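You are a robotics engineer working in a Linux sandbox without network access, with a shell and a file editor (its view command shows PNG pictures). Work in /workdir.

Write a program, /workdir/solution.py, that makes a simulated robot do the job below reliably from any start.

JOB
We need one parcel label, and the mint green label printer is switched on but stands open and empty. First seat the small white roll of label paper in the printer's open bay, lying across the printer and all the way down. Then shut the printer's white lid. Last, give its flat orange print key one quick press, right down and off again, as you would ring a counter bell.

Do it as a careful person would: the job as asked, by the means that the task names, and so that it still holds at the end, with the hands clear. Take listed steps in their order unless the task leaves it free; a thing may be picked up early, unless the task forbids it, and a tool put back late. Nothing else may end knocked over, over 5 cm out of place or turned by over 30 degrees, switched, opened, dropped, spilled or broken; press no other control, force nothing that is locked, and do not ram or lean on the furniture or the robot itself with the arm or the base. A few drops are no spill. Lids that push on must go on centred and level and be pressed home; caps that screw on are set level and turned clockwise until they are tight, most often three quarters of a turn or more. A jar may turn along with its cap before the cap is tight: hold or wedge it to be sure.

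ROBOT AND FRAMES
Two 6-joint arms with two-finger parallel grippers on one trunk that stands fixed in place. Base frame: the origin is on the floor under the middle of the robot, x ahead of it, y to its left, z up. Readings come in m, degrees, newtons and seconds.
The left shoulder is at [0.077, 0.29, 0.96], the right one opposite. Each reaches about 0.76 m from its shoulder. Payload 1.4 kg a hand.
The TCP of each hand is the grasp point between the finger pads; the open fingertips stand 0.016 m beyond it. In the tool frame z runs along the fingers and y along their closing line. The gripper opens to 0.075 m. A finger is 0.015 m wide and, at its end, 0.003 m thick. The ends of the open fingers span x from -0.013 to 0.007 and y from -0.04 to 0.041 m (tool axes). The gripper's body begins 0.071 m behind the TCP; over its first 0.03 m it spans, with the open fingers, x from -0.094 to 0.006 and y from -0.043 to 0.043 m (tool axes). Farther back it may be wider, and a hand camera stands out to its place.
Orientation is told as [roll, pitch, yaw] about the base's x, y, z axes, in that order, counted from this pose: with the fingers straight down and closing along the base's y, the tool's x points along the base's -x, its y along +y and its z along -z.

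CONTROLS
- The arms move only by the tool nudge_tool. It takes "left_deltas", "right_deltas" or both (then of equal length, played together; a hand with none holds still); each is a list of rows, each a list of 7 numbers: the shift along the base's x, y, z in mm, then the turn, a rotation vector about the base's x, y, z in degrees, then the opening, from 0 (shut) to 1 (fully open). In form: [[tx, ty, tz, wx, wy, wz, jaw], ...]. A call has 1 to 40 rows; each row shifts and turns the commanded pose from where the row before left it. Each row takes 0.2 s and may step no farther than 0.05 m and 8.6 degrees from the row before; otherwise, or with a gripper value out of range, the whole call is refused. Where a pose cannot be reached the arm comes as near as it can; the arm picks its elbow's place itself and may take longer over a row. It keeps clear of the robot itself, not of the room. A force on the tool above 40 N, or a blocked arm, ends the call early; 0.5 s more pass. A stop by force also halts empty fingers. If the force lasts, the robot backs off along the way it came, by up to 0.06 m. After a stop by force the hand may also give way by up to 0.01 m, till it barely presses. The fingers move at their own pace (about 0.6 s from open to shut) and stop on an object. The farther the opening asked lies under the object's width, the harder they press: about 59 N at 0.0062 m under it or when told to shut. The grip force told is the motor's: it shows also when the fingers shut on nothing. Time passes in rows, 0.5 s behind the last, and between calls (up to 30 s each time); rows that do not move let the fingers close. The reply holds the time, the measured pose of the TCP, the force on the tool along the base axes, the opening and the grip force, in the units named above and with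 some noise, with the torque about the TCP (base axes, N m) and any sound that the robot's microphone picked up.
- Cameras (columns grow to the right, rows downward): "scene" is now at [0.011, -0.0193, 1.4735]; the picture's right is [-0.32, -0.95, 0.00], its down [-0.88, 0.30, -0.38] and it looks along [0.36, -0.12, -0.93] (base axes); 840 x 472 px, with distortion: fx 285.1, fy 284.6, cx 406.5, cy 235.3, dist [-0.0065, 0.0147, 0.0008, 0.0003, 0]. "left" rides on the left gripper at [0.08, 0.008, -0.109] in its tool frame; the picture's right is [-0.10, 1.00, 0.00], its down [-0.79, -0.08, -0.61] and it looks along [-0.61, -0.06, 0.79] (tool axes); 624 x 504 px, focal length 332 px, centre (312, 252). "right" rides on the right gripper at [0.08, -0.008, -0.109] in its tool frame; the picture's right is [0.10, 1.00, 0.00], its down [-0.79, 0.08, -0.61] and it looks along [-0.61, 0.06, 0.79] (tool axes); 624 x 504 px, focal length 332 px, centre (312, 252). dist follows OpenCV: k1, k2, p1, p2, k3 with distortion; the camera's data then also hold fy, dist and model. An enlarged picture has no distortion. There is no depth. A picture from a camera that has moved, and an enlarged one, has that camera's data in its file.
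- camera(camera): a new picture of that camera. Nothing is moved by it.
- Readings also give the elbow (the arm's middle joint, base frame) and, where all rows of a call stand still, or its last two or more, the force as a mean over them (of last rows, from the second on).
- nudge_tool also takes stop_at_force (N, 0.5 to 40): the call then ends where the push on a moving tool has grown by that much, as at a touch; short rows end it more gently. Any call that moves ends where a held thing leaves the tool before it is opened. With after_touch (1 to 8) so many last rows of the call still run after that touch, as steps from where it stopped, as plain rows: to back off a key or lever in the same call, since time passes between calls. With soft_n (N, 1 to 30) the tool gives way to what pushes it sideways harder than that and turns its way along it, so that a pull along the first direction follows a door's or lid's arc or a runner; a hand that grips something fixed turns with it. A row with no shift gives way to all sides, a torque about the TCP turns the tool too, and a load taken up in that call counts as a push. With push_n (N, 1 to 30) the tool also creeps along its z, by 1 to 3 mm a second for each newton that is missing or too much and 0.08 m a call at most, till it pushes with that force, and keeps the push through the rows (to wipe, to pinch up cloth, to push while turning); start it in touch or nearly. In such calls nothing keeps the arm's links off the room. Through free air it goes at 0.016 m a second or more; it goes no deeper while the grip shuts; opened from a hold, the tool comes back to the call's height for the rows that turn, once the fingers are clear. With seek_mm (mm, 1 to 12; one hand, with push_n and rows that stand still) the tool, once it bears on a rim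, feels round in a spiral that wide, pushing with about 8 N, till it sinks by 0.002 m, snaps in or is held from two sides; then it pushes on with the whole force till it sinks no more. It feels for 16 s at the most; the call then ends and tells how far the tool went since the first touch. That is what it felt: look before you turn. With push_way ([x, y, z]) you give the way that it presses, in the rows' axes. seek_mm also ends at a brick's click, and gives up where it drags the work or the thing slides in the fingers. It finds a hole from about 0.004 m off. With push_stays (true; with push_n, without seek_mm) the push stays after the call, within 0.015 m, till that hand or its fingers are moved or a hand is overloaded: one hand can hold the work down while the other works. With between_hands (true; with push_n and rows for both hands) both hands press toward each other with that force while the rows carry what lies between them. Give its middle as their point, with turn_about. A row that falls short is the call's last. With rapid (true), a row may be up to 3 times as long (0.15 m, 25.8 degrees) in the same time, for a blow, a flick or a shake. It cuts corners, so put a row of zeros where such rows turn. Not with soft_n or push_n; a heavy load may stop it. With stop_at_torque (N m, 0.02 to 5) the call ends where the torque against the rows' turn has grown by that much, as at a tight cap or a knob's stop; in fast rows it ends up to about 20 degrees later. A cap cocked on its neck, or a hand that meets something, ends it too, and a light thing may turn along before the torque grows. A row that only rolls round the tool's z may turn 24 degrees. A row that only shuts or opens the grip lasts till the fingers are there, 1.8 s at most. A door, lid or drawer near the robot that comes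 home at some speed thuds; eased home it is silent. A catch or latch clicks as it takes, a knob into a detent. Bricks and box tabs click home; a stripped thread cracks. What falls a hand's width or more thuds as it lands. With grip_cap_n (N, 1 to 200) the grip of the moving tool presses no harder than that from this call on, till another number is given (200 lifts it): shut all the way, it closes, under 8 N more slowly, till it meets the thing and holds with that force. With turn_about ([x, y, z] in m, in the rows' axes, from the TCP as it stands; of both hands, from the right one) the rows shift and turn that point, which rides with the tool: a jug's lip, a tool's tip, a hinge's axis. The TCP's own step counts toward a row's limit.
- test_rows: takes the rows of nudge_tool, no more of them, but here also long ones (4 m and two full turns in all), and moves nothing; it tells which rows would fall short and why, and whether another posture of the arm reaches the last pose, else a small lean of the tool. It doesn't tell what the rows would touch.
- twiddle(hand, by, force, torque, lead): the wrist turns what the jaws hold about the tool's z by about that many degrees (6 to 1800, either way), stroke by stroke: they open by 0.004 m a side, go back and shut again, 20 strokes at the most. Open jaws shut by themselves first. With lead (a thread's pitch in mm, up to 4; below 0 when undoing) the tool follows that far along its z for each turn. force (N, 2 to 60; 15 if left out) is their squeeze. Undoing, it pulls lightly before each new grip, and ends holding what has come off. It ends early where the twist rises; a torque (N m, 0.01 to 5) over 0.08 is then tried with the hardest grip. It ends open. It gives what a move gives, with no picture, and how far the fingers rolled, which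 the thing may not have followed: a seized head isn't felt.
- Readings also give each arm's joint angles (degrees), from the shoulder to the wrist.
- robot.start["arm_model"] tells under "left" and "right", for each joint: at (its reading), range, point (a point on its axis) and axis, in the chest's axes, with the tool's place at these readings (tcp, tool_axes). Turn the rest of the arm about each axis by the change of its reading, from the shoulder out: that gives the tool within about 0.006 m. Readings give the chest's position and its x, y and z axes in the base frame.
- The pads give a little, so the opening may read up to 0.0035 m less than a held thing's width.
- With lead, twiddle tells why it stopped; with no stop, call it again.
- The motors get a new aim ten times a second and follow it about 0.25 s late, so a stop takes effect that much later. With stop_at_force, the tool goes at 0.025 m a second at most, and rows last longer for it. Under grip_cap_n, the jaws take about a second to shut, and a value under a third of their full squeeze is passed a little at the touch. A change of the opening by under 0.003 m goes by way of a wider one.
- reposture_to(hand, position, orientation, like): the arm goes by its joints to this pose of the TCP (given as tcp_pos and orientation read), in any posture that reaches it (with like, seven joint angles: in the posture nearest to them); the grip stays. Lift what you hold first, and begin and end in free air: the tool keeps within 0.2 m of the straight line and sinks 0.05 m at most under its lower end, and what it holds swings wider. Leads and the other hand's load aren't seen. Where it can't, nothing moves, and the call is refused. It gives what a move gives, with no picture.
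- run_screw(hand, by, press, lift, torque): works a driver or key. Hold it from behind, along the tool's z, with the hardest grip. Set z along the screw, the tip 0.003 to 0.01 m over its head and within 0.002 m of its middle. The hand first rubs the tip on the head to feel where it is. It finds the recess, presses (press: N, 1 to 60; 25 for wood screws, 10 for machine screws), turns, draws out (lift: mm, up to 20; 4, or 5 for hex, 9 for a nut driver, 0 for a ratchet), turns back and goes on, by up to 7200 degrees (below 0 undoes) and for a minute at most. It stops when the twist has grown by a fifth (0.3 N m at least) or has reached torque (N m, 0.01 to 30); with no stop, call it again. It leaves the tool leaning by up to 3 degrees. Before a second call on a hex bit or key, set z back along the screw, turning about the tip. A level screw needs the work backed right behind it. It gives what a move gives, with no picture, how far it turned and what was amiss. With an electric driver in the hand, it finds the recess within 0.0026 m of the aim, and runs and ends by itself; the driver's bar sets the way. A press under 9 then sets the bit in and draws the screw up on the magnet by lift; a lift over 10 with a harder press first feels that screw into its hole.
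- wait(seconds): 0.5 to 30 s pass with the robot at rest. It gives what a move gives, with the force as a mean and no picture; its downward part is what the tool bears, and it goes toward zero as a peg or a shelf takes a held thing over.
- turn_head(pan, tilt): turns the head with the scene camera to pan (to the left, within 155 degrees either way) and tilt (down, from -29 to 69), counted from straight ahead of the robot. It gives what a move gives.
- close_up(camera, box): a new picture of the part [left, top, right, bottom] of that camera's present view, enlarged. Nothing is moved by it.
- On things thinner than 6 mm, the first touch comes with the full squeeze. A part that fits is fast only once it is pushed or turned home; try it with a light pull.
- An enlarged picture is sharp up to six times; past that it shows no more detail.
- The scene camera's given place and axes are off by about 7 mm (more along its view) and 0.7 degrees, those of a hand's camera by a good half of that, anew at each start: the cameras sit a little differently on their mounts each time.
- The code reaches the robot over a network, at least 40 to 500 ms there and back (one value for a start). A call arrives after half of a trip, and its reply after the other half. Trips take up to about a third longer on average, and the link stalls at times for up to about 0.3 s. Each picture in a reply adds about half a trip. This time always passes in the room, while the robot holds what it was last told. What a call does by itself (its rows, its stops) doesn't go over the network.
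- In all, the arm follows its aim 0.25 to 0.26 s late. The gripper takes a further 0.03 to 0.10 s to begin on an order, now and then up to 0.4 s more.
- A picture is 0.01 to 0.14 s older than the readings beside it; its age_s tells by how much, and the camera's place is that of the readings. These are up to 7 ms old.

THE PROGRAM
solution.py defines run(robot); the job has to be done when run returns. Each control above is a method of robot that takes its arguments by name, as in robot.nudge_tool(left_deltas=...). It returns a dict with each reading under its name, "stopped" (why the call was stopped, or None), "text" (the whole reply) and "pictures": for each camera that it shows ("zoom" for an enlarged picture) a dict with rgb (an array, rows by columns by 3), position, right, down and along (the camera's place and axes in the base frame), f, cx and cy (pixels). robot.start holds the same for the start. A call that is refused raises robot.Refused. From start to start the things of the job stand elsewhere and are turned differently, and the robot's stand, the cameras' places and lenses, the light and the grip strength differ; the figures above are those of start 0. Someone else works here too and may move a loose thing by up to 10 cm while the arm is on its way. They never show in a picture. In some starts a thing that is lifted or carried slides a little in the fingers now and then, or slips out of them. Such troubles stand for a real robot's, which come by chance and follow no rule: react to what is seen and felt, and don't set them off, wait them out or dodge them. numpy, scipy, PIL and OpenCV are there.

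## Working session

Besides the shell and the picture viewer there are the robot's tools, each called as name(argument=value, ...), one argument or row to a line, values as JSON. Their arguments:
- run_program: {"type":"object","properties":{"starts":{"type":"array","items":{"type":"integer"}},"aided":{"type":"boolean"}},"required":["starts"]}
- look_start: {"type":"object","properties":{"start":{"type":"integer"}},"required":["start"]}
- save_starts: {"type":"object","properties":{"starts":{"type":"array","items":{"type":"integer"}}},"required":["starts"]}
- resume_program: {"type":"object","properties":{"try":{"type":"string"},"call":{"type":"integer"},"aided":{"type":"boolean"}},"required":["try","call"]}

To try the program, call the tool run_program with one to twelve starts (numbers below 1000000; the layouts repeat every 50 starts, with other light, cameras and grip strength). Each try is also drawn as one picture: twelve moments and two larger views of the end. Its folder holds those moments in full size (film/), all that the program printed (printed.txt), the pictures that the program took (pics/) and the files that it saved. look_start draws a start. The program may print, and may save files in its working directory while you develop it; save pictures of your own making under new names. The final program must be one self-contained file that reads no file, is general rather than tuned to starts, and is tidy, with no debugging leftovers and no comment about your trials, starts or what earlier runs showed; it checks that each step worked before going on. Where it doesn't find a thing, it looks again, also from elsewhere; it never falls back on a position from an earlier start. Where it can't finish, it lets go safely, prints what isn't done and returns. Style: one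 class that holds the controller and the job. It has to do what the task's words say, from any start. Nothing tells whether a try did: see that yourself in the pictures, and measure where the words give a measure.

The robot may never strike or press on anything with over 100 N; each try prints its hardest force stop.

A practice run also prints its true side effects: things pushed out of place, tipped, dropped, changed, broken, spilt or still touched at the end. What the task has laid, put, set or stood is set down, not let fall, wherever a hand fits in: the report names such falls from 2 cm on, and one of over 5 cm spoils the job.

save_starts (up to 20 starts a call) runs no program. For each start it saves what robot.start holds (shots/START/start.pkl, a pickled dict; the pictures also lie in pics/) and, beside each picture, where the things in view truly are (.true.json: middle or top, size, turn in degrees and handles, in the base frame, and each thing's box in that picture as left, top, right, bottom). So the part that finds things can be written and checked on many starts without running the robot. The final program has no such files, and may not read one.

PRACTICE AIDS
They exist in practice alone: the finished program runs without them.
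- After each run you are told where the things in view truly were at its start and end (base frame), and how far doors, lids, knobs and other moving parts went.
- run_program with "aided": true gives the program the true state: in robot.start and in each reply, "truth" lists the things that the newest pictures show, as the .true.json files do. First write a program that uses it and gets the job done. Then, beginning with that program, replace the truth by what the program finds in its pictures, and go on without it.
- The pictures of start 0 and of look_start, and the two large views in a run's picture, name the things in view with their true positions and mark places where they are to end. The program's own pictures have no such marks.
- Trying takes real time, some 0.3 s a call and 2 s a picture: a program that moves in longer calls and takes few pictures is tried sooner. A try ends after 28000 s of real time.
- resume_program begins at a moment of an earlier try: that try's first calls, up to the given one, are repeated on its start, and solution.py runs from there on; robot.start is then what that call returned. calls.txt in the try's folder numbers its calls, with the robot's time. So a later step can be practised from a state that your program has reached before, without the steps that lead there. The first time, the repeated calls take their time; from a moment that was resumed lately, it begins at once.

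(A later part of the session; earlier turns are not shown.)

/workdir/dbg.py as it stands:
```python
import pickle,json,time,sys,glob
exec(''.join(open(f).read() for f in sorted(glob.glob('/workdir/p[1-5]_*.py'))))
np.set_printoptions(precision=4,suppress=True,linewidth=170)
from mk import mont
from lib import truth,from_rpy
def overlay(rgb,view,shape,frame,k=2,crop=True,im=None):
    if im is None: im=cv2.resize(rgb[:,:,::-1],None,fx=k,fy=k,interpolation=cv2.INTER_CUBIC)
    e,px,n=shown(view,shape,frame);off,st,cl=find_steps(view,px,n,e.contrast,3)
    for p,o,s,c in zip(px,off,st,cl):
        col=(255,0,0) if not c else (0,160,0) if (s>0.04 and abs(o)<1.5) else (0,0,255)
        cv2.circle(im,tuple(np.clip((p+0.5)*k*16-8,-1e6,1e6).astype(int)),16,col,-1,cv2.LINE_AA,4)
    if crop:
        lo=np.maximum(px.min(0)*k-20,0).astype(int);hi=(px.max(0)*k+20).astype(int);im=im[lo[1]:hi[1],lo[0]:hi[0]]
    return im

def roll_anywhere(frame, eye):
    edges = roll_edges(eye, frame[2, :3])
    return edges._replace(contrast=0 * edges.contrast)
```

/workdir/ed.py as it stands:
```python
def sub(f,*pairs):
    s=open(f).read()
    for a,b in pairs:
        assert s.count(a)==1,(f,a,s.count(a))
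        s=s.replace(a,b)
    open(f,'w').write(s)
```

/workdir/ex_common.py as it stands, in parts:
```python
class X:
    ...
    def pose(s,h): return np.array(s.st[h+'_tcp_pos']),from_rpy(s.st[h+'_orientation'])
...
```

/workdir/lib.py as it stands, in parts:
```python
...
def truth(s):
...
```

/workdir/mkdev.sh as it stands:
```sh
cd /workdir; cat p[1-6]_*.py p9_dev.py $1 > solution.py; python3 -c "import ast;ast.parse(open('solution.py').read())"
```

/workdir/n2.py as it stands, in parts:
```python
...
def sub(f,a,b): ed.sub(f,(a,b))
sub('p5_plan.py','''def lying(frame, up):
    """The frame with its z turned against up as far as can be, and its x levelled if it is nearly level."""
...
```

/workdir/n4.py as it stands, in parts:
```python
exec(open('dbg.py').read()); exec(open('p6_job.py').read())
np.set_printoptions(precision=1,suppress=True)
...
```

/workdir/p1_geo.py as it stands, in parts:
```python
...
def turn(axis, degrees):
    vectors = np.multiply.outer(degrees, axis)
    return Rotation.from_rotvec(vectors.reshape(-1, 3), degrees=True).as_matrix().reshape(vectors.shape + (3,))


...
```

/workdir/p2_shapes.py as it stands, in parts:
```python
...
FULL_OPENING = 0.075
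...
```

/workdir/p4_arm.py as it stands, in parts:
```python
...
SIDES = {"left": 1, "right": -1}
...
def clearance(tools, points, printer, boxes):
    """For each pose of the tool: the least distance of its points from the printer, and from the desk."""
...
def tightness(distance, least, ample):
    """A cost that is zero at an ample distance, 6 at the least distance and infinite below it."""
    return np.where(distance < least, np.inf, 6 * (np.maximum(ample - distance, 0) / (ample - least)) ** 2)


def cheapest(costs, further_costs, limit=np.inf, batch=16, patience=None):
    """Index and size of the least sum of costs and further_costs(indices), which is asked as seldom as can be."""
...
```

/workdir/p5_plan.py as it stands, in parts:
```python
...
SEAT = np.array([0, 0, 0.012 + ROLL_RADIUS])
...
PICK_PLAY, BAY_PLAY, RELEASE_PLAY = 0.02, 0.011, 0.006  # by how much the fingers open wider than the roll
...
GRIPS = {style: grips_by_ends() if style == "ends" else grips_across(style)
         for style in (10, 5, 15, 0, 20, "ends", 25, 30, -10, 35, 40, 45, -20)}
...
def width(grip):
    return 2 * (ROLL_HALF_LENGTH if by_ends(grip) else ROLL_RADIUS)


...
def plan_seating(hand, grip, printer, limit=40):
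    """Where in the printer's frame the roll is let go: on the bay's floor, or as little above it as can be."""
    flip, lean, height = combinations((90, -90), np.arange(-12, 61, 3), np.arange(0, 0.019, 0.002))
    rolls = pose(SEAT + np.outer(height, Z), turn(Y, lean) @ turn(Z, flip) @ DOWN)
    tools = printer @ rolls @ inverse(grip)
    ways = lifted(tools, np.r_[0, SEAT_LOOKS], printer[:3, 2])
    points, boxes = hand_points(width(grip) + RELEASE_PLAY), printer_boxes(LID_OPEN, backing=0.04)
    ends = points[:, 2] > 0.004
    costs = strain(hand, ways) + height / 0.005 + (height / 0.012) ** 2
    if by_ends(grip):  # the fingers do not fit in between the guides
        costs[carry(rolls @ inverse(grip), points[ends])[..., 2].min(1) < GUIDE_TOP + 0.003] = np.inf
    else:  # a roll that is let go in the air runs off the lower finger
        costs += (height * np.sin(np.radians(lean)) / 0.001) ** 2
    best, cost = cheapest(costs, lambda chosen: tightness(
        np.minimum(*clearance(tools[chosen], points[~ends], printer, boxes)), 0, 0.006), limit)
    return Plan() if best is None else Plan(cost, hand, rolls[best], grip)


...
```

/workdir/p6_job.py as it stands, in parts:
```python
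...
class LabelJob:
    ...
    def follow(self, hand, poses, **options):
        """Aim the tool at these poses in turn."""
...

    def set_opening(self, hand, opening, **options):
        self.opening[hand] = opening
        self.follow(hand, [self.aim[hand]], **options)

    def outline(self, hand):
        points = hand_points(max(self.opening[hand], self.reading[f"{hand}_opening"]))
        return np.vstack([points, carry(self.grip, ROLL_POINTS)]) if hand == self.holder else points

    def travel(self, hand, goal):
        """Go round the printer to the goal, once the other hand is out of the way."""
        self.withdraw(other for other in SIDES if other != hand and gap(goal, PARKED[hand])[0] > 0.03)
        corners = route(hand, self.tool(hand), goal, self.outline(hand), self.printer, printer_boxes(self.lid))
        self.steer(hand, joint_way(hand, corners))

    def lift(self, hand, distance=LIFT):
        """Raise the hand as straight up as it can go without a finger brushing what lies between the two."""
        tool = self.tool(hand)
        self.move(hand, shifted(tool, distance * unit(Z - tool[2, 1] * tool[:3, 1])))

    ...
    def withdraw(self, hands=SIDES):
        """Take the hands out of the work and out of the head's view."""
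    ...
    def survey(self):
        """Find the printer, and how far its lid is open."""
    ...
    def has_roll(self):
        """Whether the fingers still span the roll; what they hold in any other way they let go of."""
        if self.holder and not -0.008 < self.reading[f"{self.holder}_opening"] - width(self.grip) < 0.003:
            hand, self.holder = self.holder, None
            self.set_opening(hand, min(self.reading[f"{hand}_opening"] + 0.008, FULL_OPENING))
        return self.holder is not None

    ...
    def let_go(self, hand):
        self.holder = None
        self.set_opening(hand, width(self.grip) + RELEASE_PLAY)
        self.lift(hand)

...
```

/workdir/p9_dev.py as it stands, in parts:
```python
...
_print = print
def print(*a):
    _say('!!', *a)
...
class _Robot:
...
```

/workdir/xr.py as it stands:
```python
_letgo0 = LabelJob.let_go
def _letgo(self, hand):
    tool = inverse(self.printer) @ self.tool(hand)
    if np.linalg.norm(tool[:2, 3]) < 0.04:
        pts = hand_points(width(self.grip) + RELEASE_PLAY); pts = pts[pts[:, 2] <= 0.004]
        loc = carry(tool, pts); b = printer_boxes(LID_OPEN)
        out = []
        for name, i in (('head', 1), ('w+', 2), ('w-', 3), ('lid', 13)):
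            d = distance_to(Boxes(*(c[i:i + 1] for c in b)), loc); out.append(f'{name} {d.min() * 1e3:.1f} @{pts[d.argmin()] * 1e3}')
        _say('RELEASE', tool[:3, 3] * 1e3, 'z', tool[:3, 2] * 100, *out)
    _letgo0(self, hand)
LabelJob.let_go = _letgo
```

```bash
cd /workdir && cat > n6.py <<'E'
import ed
ed.sub('p5_plan.py',('''    best, cost = cheapest(costs, lambda chosen: tightness(
        np.minimum(*clearance(tools[chosen], points[~ends], printer, boxes)), 0, 0.006), limit)''','''    best, cost = cheapest(costs, lambda chosen: 2.5 * tightness(
        np.minimum(*clearance(tools[chosen], points[~ends], printer, boxes)), 0, 0.006), limit)'''))
ed.sub('p6_job.py',('''    def set_opening(self, hand, opening, **options):
        self.opening[hand] = opening
        self.follow(hand, [self.aim[hand]], **options)
''','''    def set_opening(self, hand, opening, **options):
        self.opening[hand] = opening
        self.follow(hand, [self.aim[hand]], **options)

    def loosen(self, hand, opening):
        """Open the fingers; where they wedge in the printer they ease off and rise a little, lest they carry it."""
        for _ in range(4):
            self.set_opening(hand, opening)
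            reached = self.reading[f"{hand}_opening"]
            if reached > opening - 0.001:
                break
            self.set_opening(hand, reached - 0.001)
            self.lift(hand, 0.006)
'''),
('''            self.set_opening(hand, min(self.reading[f"{hand}_opening"] + 0.008, FULL_OPENING))''','''            self.loosen(hand, min(self.reading[f"{hand}_opening"] + 0.008, FULL_OPENING))'''),
('''        self.set_opening(hand, width(self.grip) + RELEASE_PLAY)
''','''        self.loosen(hand, width(self.grip) + RELEASE_PLAY)
'''))
E
python3 n6.py
cat > n3.py <<'E'
import sys
exec(open('dbg.py').read())
G=dict(globals())
exec(open('bak/s10/p5_plan.py').read(),G)
for s in range(int(sys.argv[1]),40,2):
    O,a,rc,ry_=truth(s);P=pose(O,turn(Z,a))
    out=[]
    for f in (G['plan_seating'],plan_seating):
        pl={(h,st):f(h,GRIPS[st][0],P) for h in SIDES for st in GRIPS}
        o=sorted(pl,key=lambda k:pl[k].cost)[:4]
        out.append(' '.join(f"{k[0][0]}{k[1]}:{pl[k].cost:.1f}/h{(pl[k].pose[2,3]-SEAT[2])*1e3:.0f}" for k in o if pl[k].hand))
    if out[0]!=out[1]: print(s,' || '.join(out),flush=True)
E
(OMP_NUM_THREADS=1 python3 n3.py 0 > n3_0.txt & OMP_NUM_THREADS=1 python3 n3.py 1 > n3_1.txt; wait); sort -n n3_0.txt n3_1.txt
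cat > xs.py <<'E'
def run(robot):
    job = LabelJob(_Robot(robot))
    job.holder, job.grip = 'right', GRIPS[45][0]; job.opening['right'] = 0
    job.printer = pose((0.6289, 0.0454, 0.763), turn(Z, 124.2))
    try:
        job.let_go('right')
        job.withdraw()
        job.survey()
    finally:
        _print('\n'.join(_lines))
E
sh mkdev.sh xs.py
```

```text
0 l25:1.6/h0 l30:1.7/h0 l35:2.7/h4 l40:3.7/h6 || l25:2.2/h2 l30:2.4/h2 l35:3.2/h4 l40:4.2/h6
1 r25:1.1/h0 r20:1.6/h0 r30:1.7/h0 r15:2.4/h0 || r25:1.7/h4 r20:1.9/h2 r30:2.4/h2 r35:3.2/h4
2 l25:1.5/h0 l30:1.7/h0 l20:2.6/h0 l35:2.7/h4 || l25:2.1/h2 l30:2.4/h2 l35:3.2/h4 l20:3.6/h4
3 l20:0.9/h0 l25:1.1/h0 l15:1.4/h0 l30:1.7/h0 || l20:1.2/h2 l25:1.7/h4 l15:2.1/h4 l30:2.4/h2
4 l0:0.0/h0 l5:0.1/h0 l10:0.2/h0 l15:0.4/h0 || l0:0.0/h0 l5:0.1/h0 l10:0.3/h0 l15:0.7/h0
5 r40:4.3/h6 r45:5.4/h8 l45:6.9/h2 r35:9.0/h6 || r40:4.8/h6 r45:5.7/h10 l45:9.4/h10 r35:11.4/h6
6 l15:0.4/h0 l10:0.7/h0 l20:0.8/h0 l25:1.1/h0 || l15:0.7/h0 l10:1.0/h0 l20:1.0/h2 l25:1.7/h4
7 r20:1.0/h0 r25:1.1/h0 l0:1.7/h0 r30:1.7/h0 || r20:1.3/h2 r25:1.7/h4 l0:2.1/h0 r30:2.4/h2
8 l0:0.0/h0 l5:0.1/h0 l10:0.2/h0 l15:0.4/h0 || l0:0.0/h0 l5:0.1/h0 l10:0.3/h0 l15:0.7/h0
9 rends:8.2/h14 lends:10.2/h14 || rends:8.2/h14 lends:10.6/h16
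11 l30:2.0/h0 l35:2.7/h4 l40:3.7/h6 l25:4.8/h0 || l30:2.8/h2 l35:3.2/h4 l40:4.2/h6 l45:5.7/h10
12 r5:0.1/h0 r10:0.2/h0 r15:0.4/h0 r20:0.8/h0 || r5:0.1/h0 r10:0.3/h0 r15:0.7/h0 r20:1.0/h2
13 r45:5.9/h8 lends:6.3/h12 l45:19.8/h12 l40:21.2/h12 || r45:6.2/h10 lends:6.3/h12 l45:23.6/h14 l40:27.6/h12
14 l5:0.1/h0 l10:0.2/h0 l15:0.4/h0 l0:0.7/h0 || l5:0.1/h0 l10:0.3/h0 l15:0.7/h0 l0:0.7/h0
15 l0:0.0/h0 l5:0.1/h0 l10:0.2/h0 l15:0.4/h0 || l0:0.0/h0 l5:0.1/h0 l10:0.3/h0 l15:0.7/h0
16 r15:0.5/h0 r20:0.8/h0 r25:1.1/h0 l30:1.7/h0 || r15:0.7/h0 r20:1.0/h2 r25:1.7/h4 r30:2.4/h2
17 l5:0.1/h0 l0:0.1/h0 l10:0.2/h0 l15:0.4/h0 || l5:0.1/h0 l0:0.1/h0 l10:0.3/h0 l15:0.7/h0
18 l5:0.1/h0 l10:0.2/h0 l15:0.4/h0 l20:0.8/h0 || l5:0.1/h0 l10:0.3/h0 l15:0.7/h0 l20:1.0/h2
19 l0:0.0/h0 l5:0.1/h0 l10:0.2/h0 l15:0.4/h0 || l0:0.0/h0 l5:0.1/h0 l10:0.3/h0 l15:0.7/h0
20 l0:0.0/h0 l5:0.1/h0 l10:0.2/h0 l15:0.4/h0 || l0:0.0/h0 l5:0.1/h0 l10:0.3/h0 l15:0.7/h0
21 r15:0.4/h0 r10:0.7/h0 r20:0.8/h0 r25:1.1/h0 || r15:0.7/h0 r20:1.0/h2 r10:1.1/h0 r25:1.7/h4
22 l35:2.7/h4 l40:3.7/h6 l30:4.2/h0 l45:5.4/h8 || l35:3.2/h4 l40:4.2/h6 l30:5.1/h2 l45:5.7/h10
23 l10:0.2/h0 l15:0.4/h0 l20:0.8/h0 l25:1.1/h0 || l10:0.3/h0 l15:0.7/h0 l20:1.0/h2 l5:1.3/h0
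24 rends:4.8/h12 lends:11.3/h16 l45:11.6/h10 l40:15.6/h10 || rends:4.8/h12 lends:11.6/h18 l45:13.1/h12 l40:20.4/h10
25 l10:0.2/h0 l15:0.4/h0 l20:0.8/h0 l25:1.1/h0 || l10:0.3/h0 l15:0.7/h0 l20:1.0/h2 l5:1.6/h0
26 l30:2.1/h0 l35:2.7/h4 l40:3.7/h6 l45:5.4/h8 || l30:2.9/h2 l35:3.2/h4 l40:4.2/h6 l45:5.7/h10
27 l0:0.0/h0 l5:0.1/h0 l10:0.2/h0 l15:0.4/h0 || l0:0.0/h0 l5:0.1/h0 l10:0.3/h0 l15:0.7/h0
28 r35:2.9/h4 r40:3.7/h6 r45:5.4/h8 l45:6.1/h4 || r35:3.4/h4 r40:4.2/h6 r45:5.7/h10 l45:7.9/h10
29 l0:0.1/h0 l5:0.2/h0 l10:0.4/h0 l15:0.6/h0 || l0:0.1/h0 l5:0.2/h0 l10:0.5/h0 l15:0.9/h0
30 l30:1.8/h0 l35:2.7/h4 l25:2.9/h0 l40:3.7/h6 || l30:2.5/h2 l35:3.2/h4 l25:4.0/h6 l40:4.2/h6
31 r30:2.6/h0 r35:2.7/h4 r40:3.7/h6 r45:5.4/h8 || r35:3.2/h4 r30:3.4/h2 r40:4.2/h6 r45:5.7/h10
32 l5:0.1/h0 l10:0.2/h0 l15:0.4/h0 l20:0.8/h0 || l5:0.1/h0 l10:0.3/h0 l15:0.7/h0 l20:1.0/h2
33 rends:8.9/h14 || rends:9.3/h16
34 l0:0.3/h0 l5:0.5/h0 l10:0.8/h0 l15:1.1/h0 || l0:0.7/h2 l5:0.9/h2 l10:1.4/h2 l15:1.8/h4
35 l0:0.0/h0 l5:0.1/h0 l10:0.2/h0 l15:0.4/h0 || l0:0.0/h0 l5:0.1/h0 l10:0.3/h0 l15:0.7/h0
36 l5:0.1/h0 l10:0.2/h0 l15:0.4/h0 l20:0.8/h0 || l5:0.1/h0 l10:0.3/h0 l15:0.7/h0 l0:1.0/h0
37 lends:4.8/h12 l30:10.3/h4 l-10:10.6/h4 l35:10.8/h6 || lends:4.8/h12 l0:14.0/h8 l40:14.8/h10 l35:15.3/h6
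38 l0:0.0/h0 l5:0.1/h0 l10:0.2/h0 l15:0.4/h0 || l0:0.0/h0 l5:0.1/h0 l10:0.3/h0 l15:0.7/h0
39 l0:0.0/h0 l5:0.1/h0 l10:0.2/h0 l15:0.4/h0 || l0:0.0/h0 l5:0.1/h0 l10:0.3/h0 l15:0.7/h0
```

resume_program(
  try="061_start163",
  call=45,
  aided=true,
)

```text
start 163: the program ran to its end; ended at 79 s after 13 calls; force stops 0; side effects: none; picture: runs/067_start163/film.png
truly, at the start (base frame, m): thermal label roll middle [0.601, -0.145, 0.766], turned 99.0 degrees; printer roll bay top [0.624, 0.032, 0.762], turned -145.0 degrees; printer roll lid middle [0.655, -0.012, 0.846], turned to 105.0 degrees (shut 0.0, open 105.0); print key middle [0.557, 0.079, 0.813], slid to -0.0 (shut 0.0, open 0.002); printer power switch middle [0.599, 0.089, 0.813], slid to 0.012 (shut 0.0, open 0.012); label printer middle [0.591, 0.08, 0.779], turned -145.0 degrees
truly, at the end (base frame, m): thermal label roll middle [0.627, 0.033, 0.778], turned 36.0 degrees; printer roll bay top [0.625, 0.031, 0.762], turned -144.0 degrees; printer roll lid middle [0.656, -0.012, 0.846], turned to 105.0 degrees (shut 0.0, open 105.0); print key middle [0.557, 0.078, 0.814], slid to -0.0 (shut 0.0, open 0.002)
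truly, parts that move: printer roll lid turns from 0 (shut) to 105 (open) degrees: 105 at the start, 105 to 105 on the way, 105 at the end; print key slides from 0 (shut) to 2 (open) mm: -0 at the start, -0 to -0 on the way, -0 at the end; printer power switch slides from 0 (shut) to 12 (open) mm: 12 at the start, 12 to 12 on the way, 12 at the end

  t57.0 r n1 d [0 0 0] Fz 2.0 op 0.033 e 65  
  t59.0 r n1 d [0 0 0] Fz 1.4 op 0.0316 e 65  
  t60.5 r n1 d [ 2  3 16] Fz -1.9 op 0.0307 e 65   miss [ 1.1 -0.5 -4.3]
  t66.2 r n1 d [0 0 0] Fz -1.1 op 0.0337 e 65  
  t67.7 r n1 d [0 0 0] Fz -1.1 op 0.0315 e 65  
  t69.1 r n1 d [0 1 4] Fz -1.6 op 0.0353 e 64   miss [ 0.5  0.2 -4.1]
  t70.1 r n1 d [0 0 0] Fz -0.9 op 0.0376 e 64  
  t71.6 r n4 d [ 0  2 41] Fz -2.4 op 0.0378 e 62   miss [ 2.3  0.7 -3.1]
  t76.7 r n22 d [-370 -483  149] Fz 0.6 op 0.0378 e 99   miss [2.9 1.7 3.5]
  t77.7 r n1 d [0 0 0] Fz 0.3 op 0.0748 e 99  
view 0 head 
view 1 zoom  <0.79/636> head printer [633.5  32.5 756. ] y125.1 [0. 0.] lid 105.0
```

```bash
cd /workdir && sed -i 's/self.lift(hand, 0.006)/self.lift(hand, 0.008)/' p6_job.py && mkdir -p bak/s11 && cp p[1-6]_*.py p9_dev.py bak/s11/ && sh mkdev.sh xr.py; cat rep.py
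```

```text
# usage: rep.py run  -> one-line digest per try
import sys,glob,re
for r in sorted(glob.glob(f'/workdir/runs/{sys.argv[1]}*'),key=lambda r:int(r.split('start')[1])):
    try: L=open(r+'/dev.txt').read().split('\n')
    except Exception: print(r,'no dev.txt'); continue
    out=[]
    for l in L:
        if l.startswith('=='): out.append(l[3:].replace('right','R').replace('left','L').replace(' ',''))
        if l.startswith('!!'): out.append('['+l[3:].replace('Setback: ','')+']')
        if l.startswith('INK'): out.append(l)
        if 'BAY' in l: out.append(re.sub(r' +',' ',l.strip()))
        if 'UNSEEN' in l: out.append('UNSEEN')
        m=re.search(r"heard: ([^']*)",l)
        if m: out.append('<'+m.group(1)+'>')
        if 'stopped in' in l: out.append('STOP('+('force' if 'force on' in l else 'left' if 'left the' in l else 'other')+')')
        if 'out of reach' in l and not l.startswith('!!'): out.append('REACH')
    t=[l for l in L if l.startswith('  t')]
    print(r.split('start')[1],t[-1].split()[0] if t else '',' '.join(out))
```

run_program(
  starts=[169,205,209,213,222,224,228,233,237,211,226,231],
  aided=true,
)

```text
start 169: the program ran to its end; ended at 135 s after 71 calls; force stops 0; side effects: none; picture: runs/068_start169/film.png
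truly, at the start (base frame, m): thermal label roll middle [0.44, -0.199, 0.766], turned -105.0 degrees; printer roll bay top [0.462, 0.102, 0.762], turned 51.0 degrees; printer roll lid middle [0.421, 0.135, 0.846], turned to 105.0 degrees (shut 0.0, open 105.0); print key middle [0.54, 0.076, 0.813], slid to -0.0 (shut 0.0, open 0.002); printer power switch middle [0.503, 0.054, 0.813], slid to 0.012 (shut 0.0, open 0.012); label printer middle [0.508, 0.065, 0.779], turned 51.0 degrees; index card middle [0.64, 0.39, 0.751], turned -87.0 degrees
truly, at the end (base frame, m): printer roll bay top [0.462, 0.102, 0.762], turned 52.0 degrees; printer roll lid middle [0.461, 0.103, 0.802], turned to -0.0 degrees (shut 0.0, open 105.0); print key middle [0.54, 0.076, 0.814], slid to -0.0 (shut 0.0, open 0.002)
truly, parts that move: printer roll lid turns from 0 (shut) to 105 (open) degrees: 105 at the start, -0 to 105 on the way, -0 at the end; print key slides from 0 (shut) to 2 (open) mm: -0 at the start, -0 to -0 on the way, -0 at the end; printer power switch slides from 0 (shut) to 12 (open) mm: 12 at the start, 12 to 12 on the way, 12 at the end; wax warmer switch slides from 0 (shut) to 12 (open) mm: 0 at the start, 0 to 0 on the way, 0 at the end

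start 205: the program ran to its end; ended at 129 s after 78 calls; force stops 0; side effects: none; picture: runs/068_start205/film.png
truly, at the start (base frame, m): thermal label roll middle [0.548, -0.271, 0.766], turned 86.0 degrees; printer roll bay top [0.615, -0.003, 0.762], turned 6.0 degrees; printer roll lid middle [0.61, 0.049, 0.846], turned to 105.0 degrees (shut 0.0, open 105.0); print key middle [0.65, -0.077, 0.813], slid to -0.0 (shut 0.0, open 0.002); printer power switch middle [0.609, -0.066, 0.813], slid to 0.012 (shut 0.0, open 0.012); label printer middle [0.621, -0.061, 0.779], turned 6.0 degrees
truly, at the end (base frame, m): thermal label roll middle [0.618, -0.003, 0.778], turned 5.0 degrees; printer roll bay top [0.615, -0.003, 0.762], turned 6.0 degrees; printer roll lid middle [0.615, -0.002, 0.802], turned to -0.0 degrees (shut 0.0, open 105.0); print key middle [0.65, -0.077, 0.814], slid to -0.0 (shut 0.0, open 0.002)
truly, parts that move: printer roll lid turns from 0 (shut) to 105 (open) degrees: 105 at the start, -0 to 105 on the way, -0 at the end; print key slides from 0 (shut) to 2 (open) mm: -0 at the start, -0 to -0 on the way, -0 at the end; printer power switch slides from 0 (shut) to 12 (open) mm: 12 at the start, 12 to 12 on the way, 12 at the end; wax warmer switch slides from 0 (shut) to 12 (open) mm: 0 at the start, 0 to 0 on the way, 0 at the end

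start 209: the program ran to its end; ended at 107 s after 73 calls; force stops 0; side effects: none; picture: runs/068_start209/film.png
truly, at the start (base frame, m): thermal label roll middle [0.486, -0.279, 0.766], turned 141.0 degrees; printer roll lid middle [0.721, 0.023, 0.846], turned to 105.0 degrees (shut 0.0, open 105.0); print key middle [0.598, -0.028, 0.813], slid to -0.0 (shut 0.0, open 0.002); printer power switch middle [0.605, 0.014, 0.813], slid to 0.012 (shut 0.0, open 0.012); label printer middle [0.611, 0.003, 0.779], turned -80.0 degrees
truly, at the end (base frame, m): printer roll bay top [0.669, 0.013, 0.762], turned -80.0 degrees; printer roll lid middle [0.67, 0.014, 0.802], turned to -0.0 degrees (shut 0.0, open 105.0); print key middle [0.598, -0.028, 0.814], slid to -0.0 (shut 0.0, open 0.002)
truly, parts that move: printer roll lid turns from 0 (shut) to 105 (open) degrees: 105 at the start, -0 to 105 on the way, -0 at the end; print key slides from 0 (shut) to 2 (open) mm: -0 at the start, -0 to -0 on the way, -0 at the end; printer power switch slides from 0 (shut) to 12 (open) mm: 12 at the start, 12 to 12 on the way, 12 at the end

start 213: the program ran to its end; ended at 98 s after 57 calls; force stops 0; side effects: none; picture: runs/068_start213/film.png
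truly, at the start (base frame, m): thermal label roll middle [0.601, -0.145, 0.766], turned 99.0 degrees; printer roll bay top [0.624, 0.032, 0.762], turned -145.0 degrees; printer roll lid middle [0.655, -0.012, 0.846], turned to 105.0 degrees (shut 0.0, open 105.0); print key middle [0.557, 0.079, 0.813], slid to -0.0 (shut 0.0, open 0.002); printer power switch middle [0.599, 0.089, 0.813], slid to 0.012 (shut 0.0, open 0.012); label printer middle [0.591, 0.08, 0.779], turned -145.0 degrees
truly, at the end (base frame, m): printer roll bay top [0.624, 0.031, 0.762], turned -145.0 degrees; printer roll lid middle [0.625, 0.03, 0.802], turned to -0.0 degrees (shut 0.0, open 105.0); print key middle [0.557, 0.078, 0.814], slid to -0.0 (shut 0.0, open 0.002)
truly, parts that move: printer roll lid turns from 0 (shut) to 105 (open) degrees: 105 at the start, -0 to 105 on the way, -0 at the end; print key slides from 0 (shut) to 2 (open) mm: -0 at the start, -0 to -0 on the way, -0 at the end; printer power switch slides from 0 (shut) to 12 (open) mm: 12 at the start, 12 to 12 on the way, 12 at the end; wax warmer switch slides from 0 (shut) to 12 (open) mm: 0 at the start, 0 to 0 on the way, 0 at the end

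start 222: the program ran to its end; ended at 181 s after 83 calls; force stops 0; side effects: none; picture: runs/068_start222/film.png
truly, at the start (base frame, m): thermal label roll middle [0.545, -0.282, 0.766], turned 159.0 degrees; printer roll bay top [0.559, -0.033, 0.762], turned 140.0 degrees; printer roll lid middle [0.525, -0.073, 0.846], turned to 105.0 degrees (shut 0.0, open 105.0); print key middle [0.586, 0.044, 0.813], slid to -0.0 (shut 0.0, open 0.002); printer power switch middle [0.607, 0.007, 0.813], slid to 0.012 (shut 0.0, open 0.012); label printer middle [0.596, 0.012, 0.779], turned 140.0 degrees
truly, at the end (base frame, m): printer roll bay top [0.559, -0.032, 0.762], turned 140.0 degrees; printer roll lid middle [0.558, -0.033, 0.802], turned to -0.0 degrees (shut 0.0, open 105.0); print key middle [0.587, 0.045, 0.814], slid to -0.0 (shut 0.0, open 0.002)
truly, parts that move: printer roll lid turns from 0 (shut) to 105 (open) degrees: 105 at the start, -0 to 105 on the way, -0 at the end; print key slides from 0 (shut) to 2 (open) mm: -0 at the start, -0 to -0 on the way, -0 at the end; printer power switch slides from 0 (shut) to 12 (open) mm: 12 at the start, 12 to 12 on the way, 12 at the end; wax warmer switch slides from 0 (shut) to 12 (open) mm: 0 at the start, 0 to 0 on the way, 0 at the end

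start 224: the program ran to its end; ended at 156 s after 92 calls; force stops 0; side effects: none; picture: runs/068_start224/film.png
truly, at the start (base frame, m): thermal label roll middle [0.532, -0.196, 0.766], turned 12.0 degrees; printer roll bay top [0.604, -0.046, 0.762], turned -74.0 degrees; printer roll lid middle [0.655, -0.032, 0.846], turned to 105.0 degrees (shut 0.0, open 105.0); print key middle [0.537, -0.094, 0.813], slid to -0.0 (shut 0.0, open 0.002); printer power switch middle [0.541, -0.052, 0.813], slid to 0.012 (shut 0.0, open 0.012); label printer middle [0.548, -0.062, 0.779], turned -74.0 degrees
truly, at the end (base frame, m): thermal label roll middle [0.606, -0.047, 0.778], turned 106.0 degrees; printer roll bay top [0.604, -0.046, 0.762], turned -74.0 degrees; printer roll lid middle [0.605, -0.046, 0.802], turned to -0.0 degrees (shut 0.0, open 105.0); print key middle [0.537, -0.094, 0.814], slid to -0.0 (shut 0.0, open 0.002)
truly, parts that move: printer roll lid turns from 0 (shut) to 105 (open) degrees: 105 at the start, -0 to 105 on the way, -0 at the end; print key slides from 0 (shut) to 2 (open) mm: -0 at the start, -0 to -0 on the way, -0 at the end; printer power switch slides from 0 (shut) to 12 (open) mm: 12 at the start, 12 to 12 on the way, 12 at the end

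start 228: the program ran to its end; ended at 129 s after 68 calls; force stops 0; side effects: none; picture: runs/068_start228/film.png
truly, at the start (base frame, m): thermal label roll middle [0.481, -0.297, 0.766], turned -84.0 degrees; printer roll bay top [0.583, 0.014, 0.762], turned 21.0 degrees; printer roll lid middle [0.564, 0.063, 0.846], turned to 105.0 degrees (shut 0.0, open 105.0); print key middle [0.636, -0.048, 0.813], slid to -0.0 (shut 0.0, open 0.002); printer power switch middle [0.593, -0.048, 0.813], slid to 0.012 (shut 0.0, open 0.012); label printer middle [0.603, -0.041, 0.779], turned 21.0 degrees
truly, at the end (base frame, m): thermal label roll middle [0.583, 0.015, 0.778], turned 21.0 degrees; printer roll bay top [0.583, 0.014, 0.762], turned 21.0 degrees; printer roll lid middle [0.582, 0.015, 0.802], turned to -0.0 degrees (shut 0.0, open 105.0); print key middle [0.636, -0.048, 0.814], slid to -0.0 (shut 0.0, open 0.002)
truly, parts that move: printer roll lid turns from 0 (shut) to 105 (open) degrees: 105 at the start, -0 to 105 on the way, -0 at the end; print key slides from 0 (shut) to 2 (open) mm: -0 at the start, -0 to -0 on the way, -0 at the end; printer power switch slides from 0 (shut) to 12 (open) mm: 12 at the start, 12 to 12 on the way, 12 at the end; wax warmer switch slides from 0 (shut) to 12 (open) mm: 0 at the start, 0 to 0 on the way, 0 at the end

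start 233: the program ran to its end; ended at 153 s after 88 calls; force stops 0; side effects: none; picture: runs/068_start233/film.png
truly, at the start (base frame, m): thermal label roll middle [0.45, -0.079, 0.766], turned 74.0 degrees; printer roll bay top [0.697, -0.01, 0.762], turned -71.0 degrees; printer roll lid middle [0.747, 0.008, 0.846], turned to 105.0 degrees (shut 0.0, open 105.0); print key middle [0.634, -0.061, 0.813], slid to -0.0 (shut 0.0, open 0.002); printer power switch middle [0.635, -0.019, 0.813], slid to 0.012 (shut 0.0, open 0.012); label printer middle [0.642, -0.029, 0.779], turned -71.0 degrees
truly, at the end (base frame, m): thermal label roll middle [0.698, -0.009, 0.778], turned 107.0 degrees; printer roll bay top [0.697, -0.01, 0.762], turned -71.0 degrees; printer roll lid middle [0.699, -0.009, 0.802], turned to -0.0 degrees (shut 0.0, open 105.0); print key middle [0.634, -0.061, 0.814], slid to -0.0 (shut 0.0, open 0.002)
truly, parts that move: printer roll lid turns from 0 (shut) to 105 (open) degrees: 105 at the start, -0 to 105 on the way, -0 at the end; print key slides from 0 (shut) to 2 (open) mm: -0 at the start, -0 to -0 on the way, -0 at the end; printer power switch slides from 0 (shut) to 12 (open) mm: 12 at the start, 12 to 12 on the way, 12 at the end; wax warmer switch slides from 0 (shut) to 12 (open) mm: 0 at the start, 0 to 0 on the way, 0 at the end

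start 237: the program ran to its end; ended at 140 s after 83 calls; force stops 0; side effects: none; picture: runs/068_start237/film.png
truly, at the start (base frame, m): thermal label roll middle [0.492, -0.242, 0.766], turned -92.0 degrees; printer roll bay top [0.611, 0.097, 0.762], turned -131.0 degrees; printer roll lid middle [0.652, 0.063, 0.846], turned to 105.0 degrees (shut 0.0, open 105.0); print key middle [0.535, 0.126, 0.813], slid to -0.0 (shut 0.0, open 0.002); printer power switch middle [0.572, 0.146, 0.813], slid to 0.012 (shut 0.0, open 0.012); label printer middle [0.567, 0.135, 0.779], turned -131.0 degrees
truly, at the end (base frame, m): printer roll bay top [0.611, 0.097, 0.762], turned -131.0 degrees; printer roll lid middle [0.612, 0.096, 0.802], turned to -0.0 degrees (shut 0.0, open 105.0); print key middle [0.535, 0.126, 0.814], slid to -0.0 (shut 0.0, open 0.002)
truly, parts that move: printer roll lid turns from 0 (shut) to 105 (open) degrees: 105 at the start, -0 to 105 on the way, -0 at the end; print key slides from 0 (shut) to 2 (open) mm: -0 at the start, -0 to -0 on the way, -0 at the end; printer power switch slides from 0 (shut) to 12 (open) mm: 12 at the start, 12 to 12 on the way, 12 at the end; wax warmer switch slides from 0 (shut) to 12 (open) mm: 0 at the start, 0 to 0 on the way, 0 at the end

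start 211: the program ran to its end; ended at 154 s after 86 calls; force stops 0; side effects: none; picture: runs/068_start211/film.png
truly, at the start (base frame, m): thermal label roll middle [0.577, -0.201, 0.766], turned -106.0 degrees; printer roll bay top [0.582, 0.079, 0.762], turned 9.0 degrees; printer roll lid middle [0.574, 0.131, 0.846], turned to 105.0 degrees (shut 0.0, open 105.0); print key middle [0.622, 0.007, 0.813], slid to -0.0 (shut 0.0, open 0.002); printer power switch middle [0.58, 0.016, 0.813], slid to 0.012 (shut 0.0, open 0.012); label printer middle [0.591, 0.021, 0.779], turned 9.0 degrees
truly, at the end (base frame, m): printer roll bay top [0.582, 0.079, 0.762], turned 9.0 degrees; printer roll lid middle [0.582, 0.08, 0.802], turned to -0.0 degrees (shut 0.0, open 105.0); print key middle [0.622, 0.007, 0.814], slid to -0.0 (shut 0.0, open 0.002)
truly, parts that move: printer roll lid turns from 0 (shut) to 105 (open) degrees: 105 at the start, -0 to 105 on the way, -0 at the end; print key slides from 0 (shut) to 2 (open) mm: -0 at the start, -0 to -0 on the way, -0 at the end; printer power switch slides from 0 (shut) to 12 (open) mm: 12 at the start, 12 to 12 on the way, 12 at the end; wax warmer switch slides from 0 (shut) to 12 (open) mm: 0 at the start, 0 to 0 on the way, 0 at the end

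start 226: the program ran to its end; ended at 169 s after 112 calls; force stops 0; side effects: none; picture: runs/068_start226/film.png
truly, at the start (base frame, m): thermal label roll middle [0.547, -0.177, 0.766], turned 27.0 degrees; printer roll bay top [0.614, 0.094, 0.762], turned -27.0 degrees; printer roll lid middle [0.638, 0.141, 0.846], turned to 105.0 degrees (shut 0.0, open 105.0); print key middle [0.603, 0.013, 0.813], slid to -0.0 (shut 0.0, open 0.002); printer power switch middle [0.575, 0.045, 0.813], slid to 0.012 (shut 0.0, open 0.012); label printer middle [0.587, 0.042, 0.779], turned -27.0 degrees
truly, at the end (base frame, m): printer roll bay top [0.614, 0.094, 0.762], turned -27.0 degrees; printer roll lid middle [0.614, 0.096, 0.802], turned to -0.0 degrees (shut 0.0, open 105.0); print key middle [0.603, 0.013, 0.814], slid to -0.0 (shut 0.0, open 0.002)
truly, parts that move: printer roll lid turns from 0 (shut) to 105 (open) degrees: 105 at the start, -0 to 105 on the way, -0 at the end; print key slides from 0 (shut) to 2 (open) mm: -0 at the start, -0 to -0 on the way, -0 at the end; printer power switch slides from 0 (shut) to 12 (open) mm: 12 at the start, 12 to 12 on the way, 12 at the end; wax warmer switch slides from 0 (shut) to 12 (open) mm: 0 at the start, 0 to 0 on the way, 0 at the end

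start 231: the program ran to its end; ended at 134 s after 81 calls; force stops 0; side effects: none; picture: runs/068_start231/film.png
truly, at the start (base frame, m): thermal label roll middle [0.412, -0.227, 0.766], turned -177.0 degrees; printer roll lid middle [0.497, 0.009, 0.846], turned to 105.0 degrees (shut 0.0, open 105.0); print key middle [0.628, -0.014, 0.813], slid to -0.0 (shut 0.0, open 0.002); printer power switch middle [0.599, -0.046, 0.813], slid to 0.012 (shut 0.0, open 0.012); label printer middle [0.601, -0.033, 0.779], turned 68.0 degrees
truly, at the end (base frame, m): thermal label roll middle [0.547, -0.01, 0.778], turned -112.0 degrees; printer roll bay top [0.546, -0.011, 0.762], turned 68.0 degrees; printer roll lid middle [0.545, -0.01, 0.802], turned to -0.0 degrees (shut 0.0, open 105.0); print key middle [0.628, -0.014, 0.814], slid to -0.0 (shut 0.0, open 0.002)
truly, parts that move: printer roll lid turns from 0 (shut) to 105 (open) degrees: 105 at the start, -0 to 105 on the way, -0 at the end; print key slides from 0 (shut) to 2 (open) mm: -0 at the start, -0 to -0 on the way, -0 at the end; printer power switch slides from 0 (shut) to 12 (open) mm: 12 at the start, 12 to 12 on the way, 12 at the end
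```

```bash
cd /workdir && python3 rep.py 068 | cut -c1-520; grep -h RELEASE runs/068*/dev.txt | sed 's/@\[[^]]*\]//g' | cut -c1-140; cut -c1-60 runs/061_start169/calls.txt | awk '{printf "%s:%s:%s ",$1,$2,substr($4,1,3)}'
```

```text
169 t134.7 pickR30 [the roll is not where it was.] pickR30 seatR BAY [-1.6 -1.2 29.2] [-1.4 -0.6] True true [-2.2 -0.4 28. ] shut_lid <click> tap_key <click> INK True
205 t128.9 pickR40 STOP(left) [the arm was stopped on its way.] pickR40 seatR BAY [-0.1 2.7 27.7] [0.1 0.3] True true [ 0.3 3. 28. ] shut_lid <click> tap_key <click> INK None peer_at INK True
209 t107.0 pickRends seatR UNSEEN UNSEEN BAY [ 0.3 0.6 28.3] [-3.3 -4.3] True shut_lid <click> tap_key <click> INK True
211 t153.4 pickR20 lay_downL30 pickL30 seatL BAY [-1.8 -0.4 27.7] [0.6 0.8] True true [-2.1 -0.7 28. ] shut_lid <click> tap_key <click, click> INK None peer_at INK True [The print key clicked more than once: it may have bounced.]
213 t97.7 pickR45 seatR BAY [ 0.3 -2.5 28.7] [0. 0.] True true [ 0.5 -2.8 28. ] shut_lid <click> tap_key <click> INK True
222 t180.3 pickR10 lay_downL40 pickL35 seatL BAY [-1.4 0. 27.9] [-0.4 -0.9] True true [-2.2 -0.5 28. ] shut_lid <click> tap_key <click> INK None peer_at INK True
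224 t155.4 pickRends [the roll is not where it was.] pickR25 lay_downRends pickRends seatR UNSEEN BAY [-1.6 0.7 28.4] [0.9 1.1] True true [-1.9 0.6 28. ] shut_lid <click> tap_key <click> INK True
226 t169.3 pickR15 [the roll is not where it was.] pickR10 lay_downL35 pickL35 seatL [the roll does not go in between its guides.] seatL BAY [-2.1 2.3 27.9] [ 0.4 -0.3] True true [-1.8 1.3 28. ] shut_lid <click> tap_key <click> INK None peer_at INK True
228 t129.0 pickR35 seatR BAY [-0.7 1.5 28.1] [-0.6 -0. ] True true [-0.9 0.4 28. ] shut_lid <click> tap_key <click> INK True
231 t134.1 pickR30 lay_downR35 pickR35 seatR BAY [ 0.1 1.7 27.8] [ 0.2 -0.1] True true [ 0.6 1.3 28. ] shut_lid <click> tap_key <click> INK True
233 t152.7 pickRends [the roll is not where it was.] pickRends seatR UNSEEN UNSEEN UNSEEN BAY [-0.5 -1.3 28.2] [ 0.8 -0.7] True shut_lid shut_lid <click> tap_key <click> INK True
237 t139.8 pickR10 lay_downLends pickLends seatL UNSEEN BAY [-2.4 -0.7 28.5] [0.5 0.2] True true [-1.5 -1.3 28. ] shut_lid <click> tap_key <click> INK True
RELEASE [ 0.2 -5.5 37.9] z [ -4.9  53.3 -84.5] head 4.6  w+ 35.0  w- 19.8  lid 5.8 
RELEASE [ 0.1 -8.3 38.3] z [ -4.2  65.5 -75.4] head 2.7  w+ 39.9  w- 13.4  lid 4.6 
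RELEASE [10.3 -0.  56.2] z [-84.3   3.2 -53.8] head 6.3  w+ 12.3  w- 11.5  lid 40.0 
RELEASE [ 0.4 -4.5 37.4] z [ -4.   54.2 -83.9] head 4.6  w+ 34.4  w- 20.0  lid 5.1 
RELEASE [-0.4  9.  46.1] z [ -2.9 -73.6 -67.6] head 6.2  w+ 14.1  w- 42.5  lid 5.9 
RELEASE [ 0.9  4.8 41.9] z [ -4.7 -55.7 -82.9] head 5.1  w+ 21.5  w- 35.3  lid 7.1 
RELEASE [ 7.4  0.3 56.7] z [-54.6   0.4 -83.8] head 17.2  w+ 12.4  w- 12.9  lid 33.3 
RELEASE [-1.3 -2.  37.1] z [ -4.3  52.5 -85. ] head 6.2  w+ 31.4  w- 22.6  lid 3.8 
RELEASE [ 1.1 -2.4 38.5] z [ -4.9  57.4 -81.7] head 3.6  w+ 32.7  w- 21.3  lid 6.3 
RELEASE [ 0.8 -6.  40.2] z [ -4.   57.3 -81.8] head 4.5  w+ 36.7  w- 19.1  lid 5.9 
RELEASE [15.1 -0.1 56.8] z [-80.8   0.7 -58.9] head 5.1  w+ 12.5  w- 12.2  lid 44.8 
RELEASE [ 3.9 -1.4 55.6] z [-54.4  -0.6 -83.9] head 19.4  w+ 13.8  w- 11.1  lid 29.5 
1:3.1:nud 2:4.6:tur 3:5.0:cam 4:5.5:clo 5:9.5:clo 6:13.7:nud 7:14.0:cam 8:16.4:nud 9:16.7:cam 10:18.5:nud 11:22.1:nud 12:23.4:nud 13:24.7:tur 14:25.1:cam 15:25.6:clo 16:30.2:clo 17:33.6:nud 18:33.9:cam 19:36.3:nud 20:36.6:cam 21:38.7:nud 22:40.4:nud 23:42.0:nud 24:42.3:cam 25:45.8:nud 26:47.0:nud 27:52.1:nud 28:53.5:nud 29:54.9:tur 30:55.2:cam 31:55.8:clo 32:60.2:clo 33:66.4:nud 34:66.8:cam 35:69.0:nud 36:70.0:nud 37:70.3:cam 38:72.1:nud 39:73.8:nud 40:75.4:nud 41:75.8:cam 42:79.0:nud 43:80.5:nud 44:85.2:nud 45:86.7:nud 46:88.0:tur 47:88.4:cam 48:88.9:clo 49:93.1:clo 50:98.8:nud 51:99.2:cam 52:102.3:nud 53:102.6:cam 54:104.5:nud 55:106.6:nud 56:108.3:nud 57:108.6:cam 58:114.4:nud 59:114.7:cam 60:122.7:nud 61:123.1:cam 62:124.7:nud 63:125.0:cam 64:126.3:nud 65:126.6:cam 66:127.9:nud 67:128.3:cam 68:130.0:nud 69:130.3:cam 70:132.2:nud 71:133.5:nud 72:135.1:nud 73:135.4:cam 74:141.7:nud 75:143.3:nud 76:144.7:tur 77:145.0:cam 78:145.6:clo 79:152.8:nud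 80:153.1:cam 81:157.0:nud 82:163.7:nud 83:165.4:nud 84:170.4:nud 85:172.1:nud 86:177.0:nud 87:178.4:nud 88:179.8:tur 89:180.1:cam 90:180.6:clo 91:188.3:nud 92:188.6:cam 93:192.3:nud 94:193.8:nud 95:194.1:cam 96:195.6:nud 97:196.9:nud 98:197.2:cam 99:198.5:nud 100:200.9:nud 101:202.4:nud 102:206.2:wai 103:206.6:cam 104:211.6:nud 105:213.1:nud 
```

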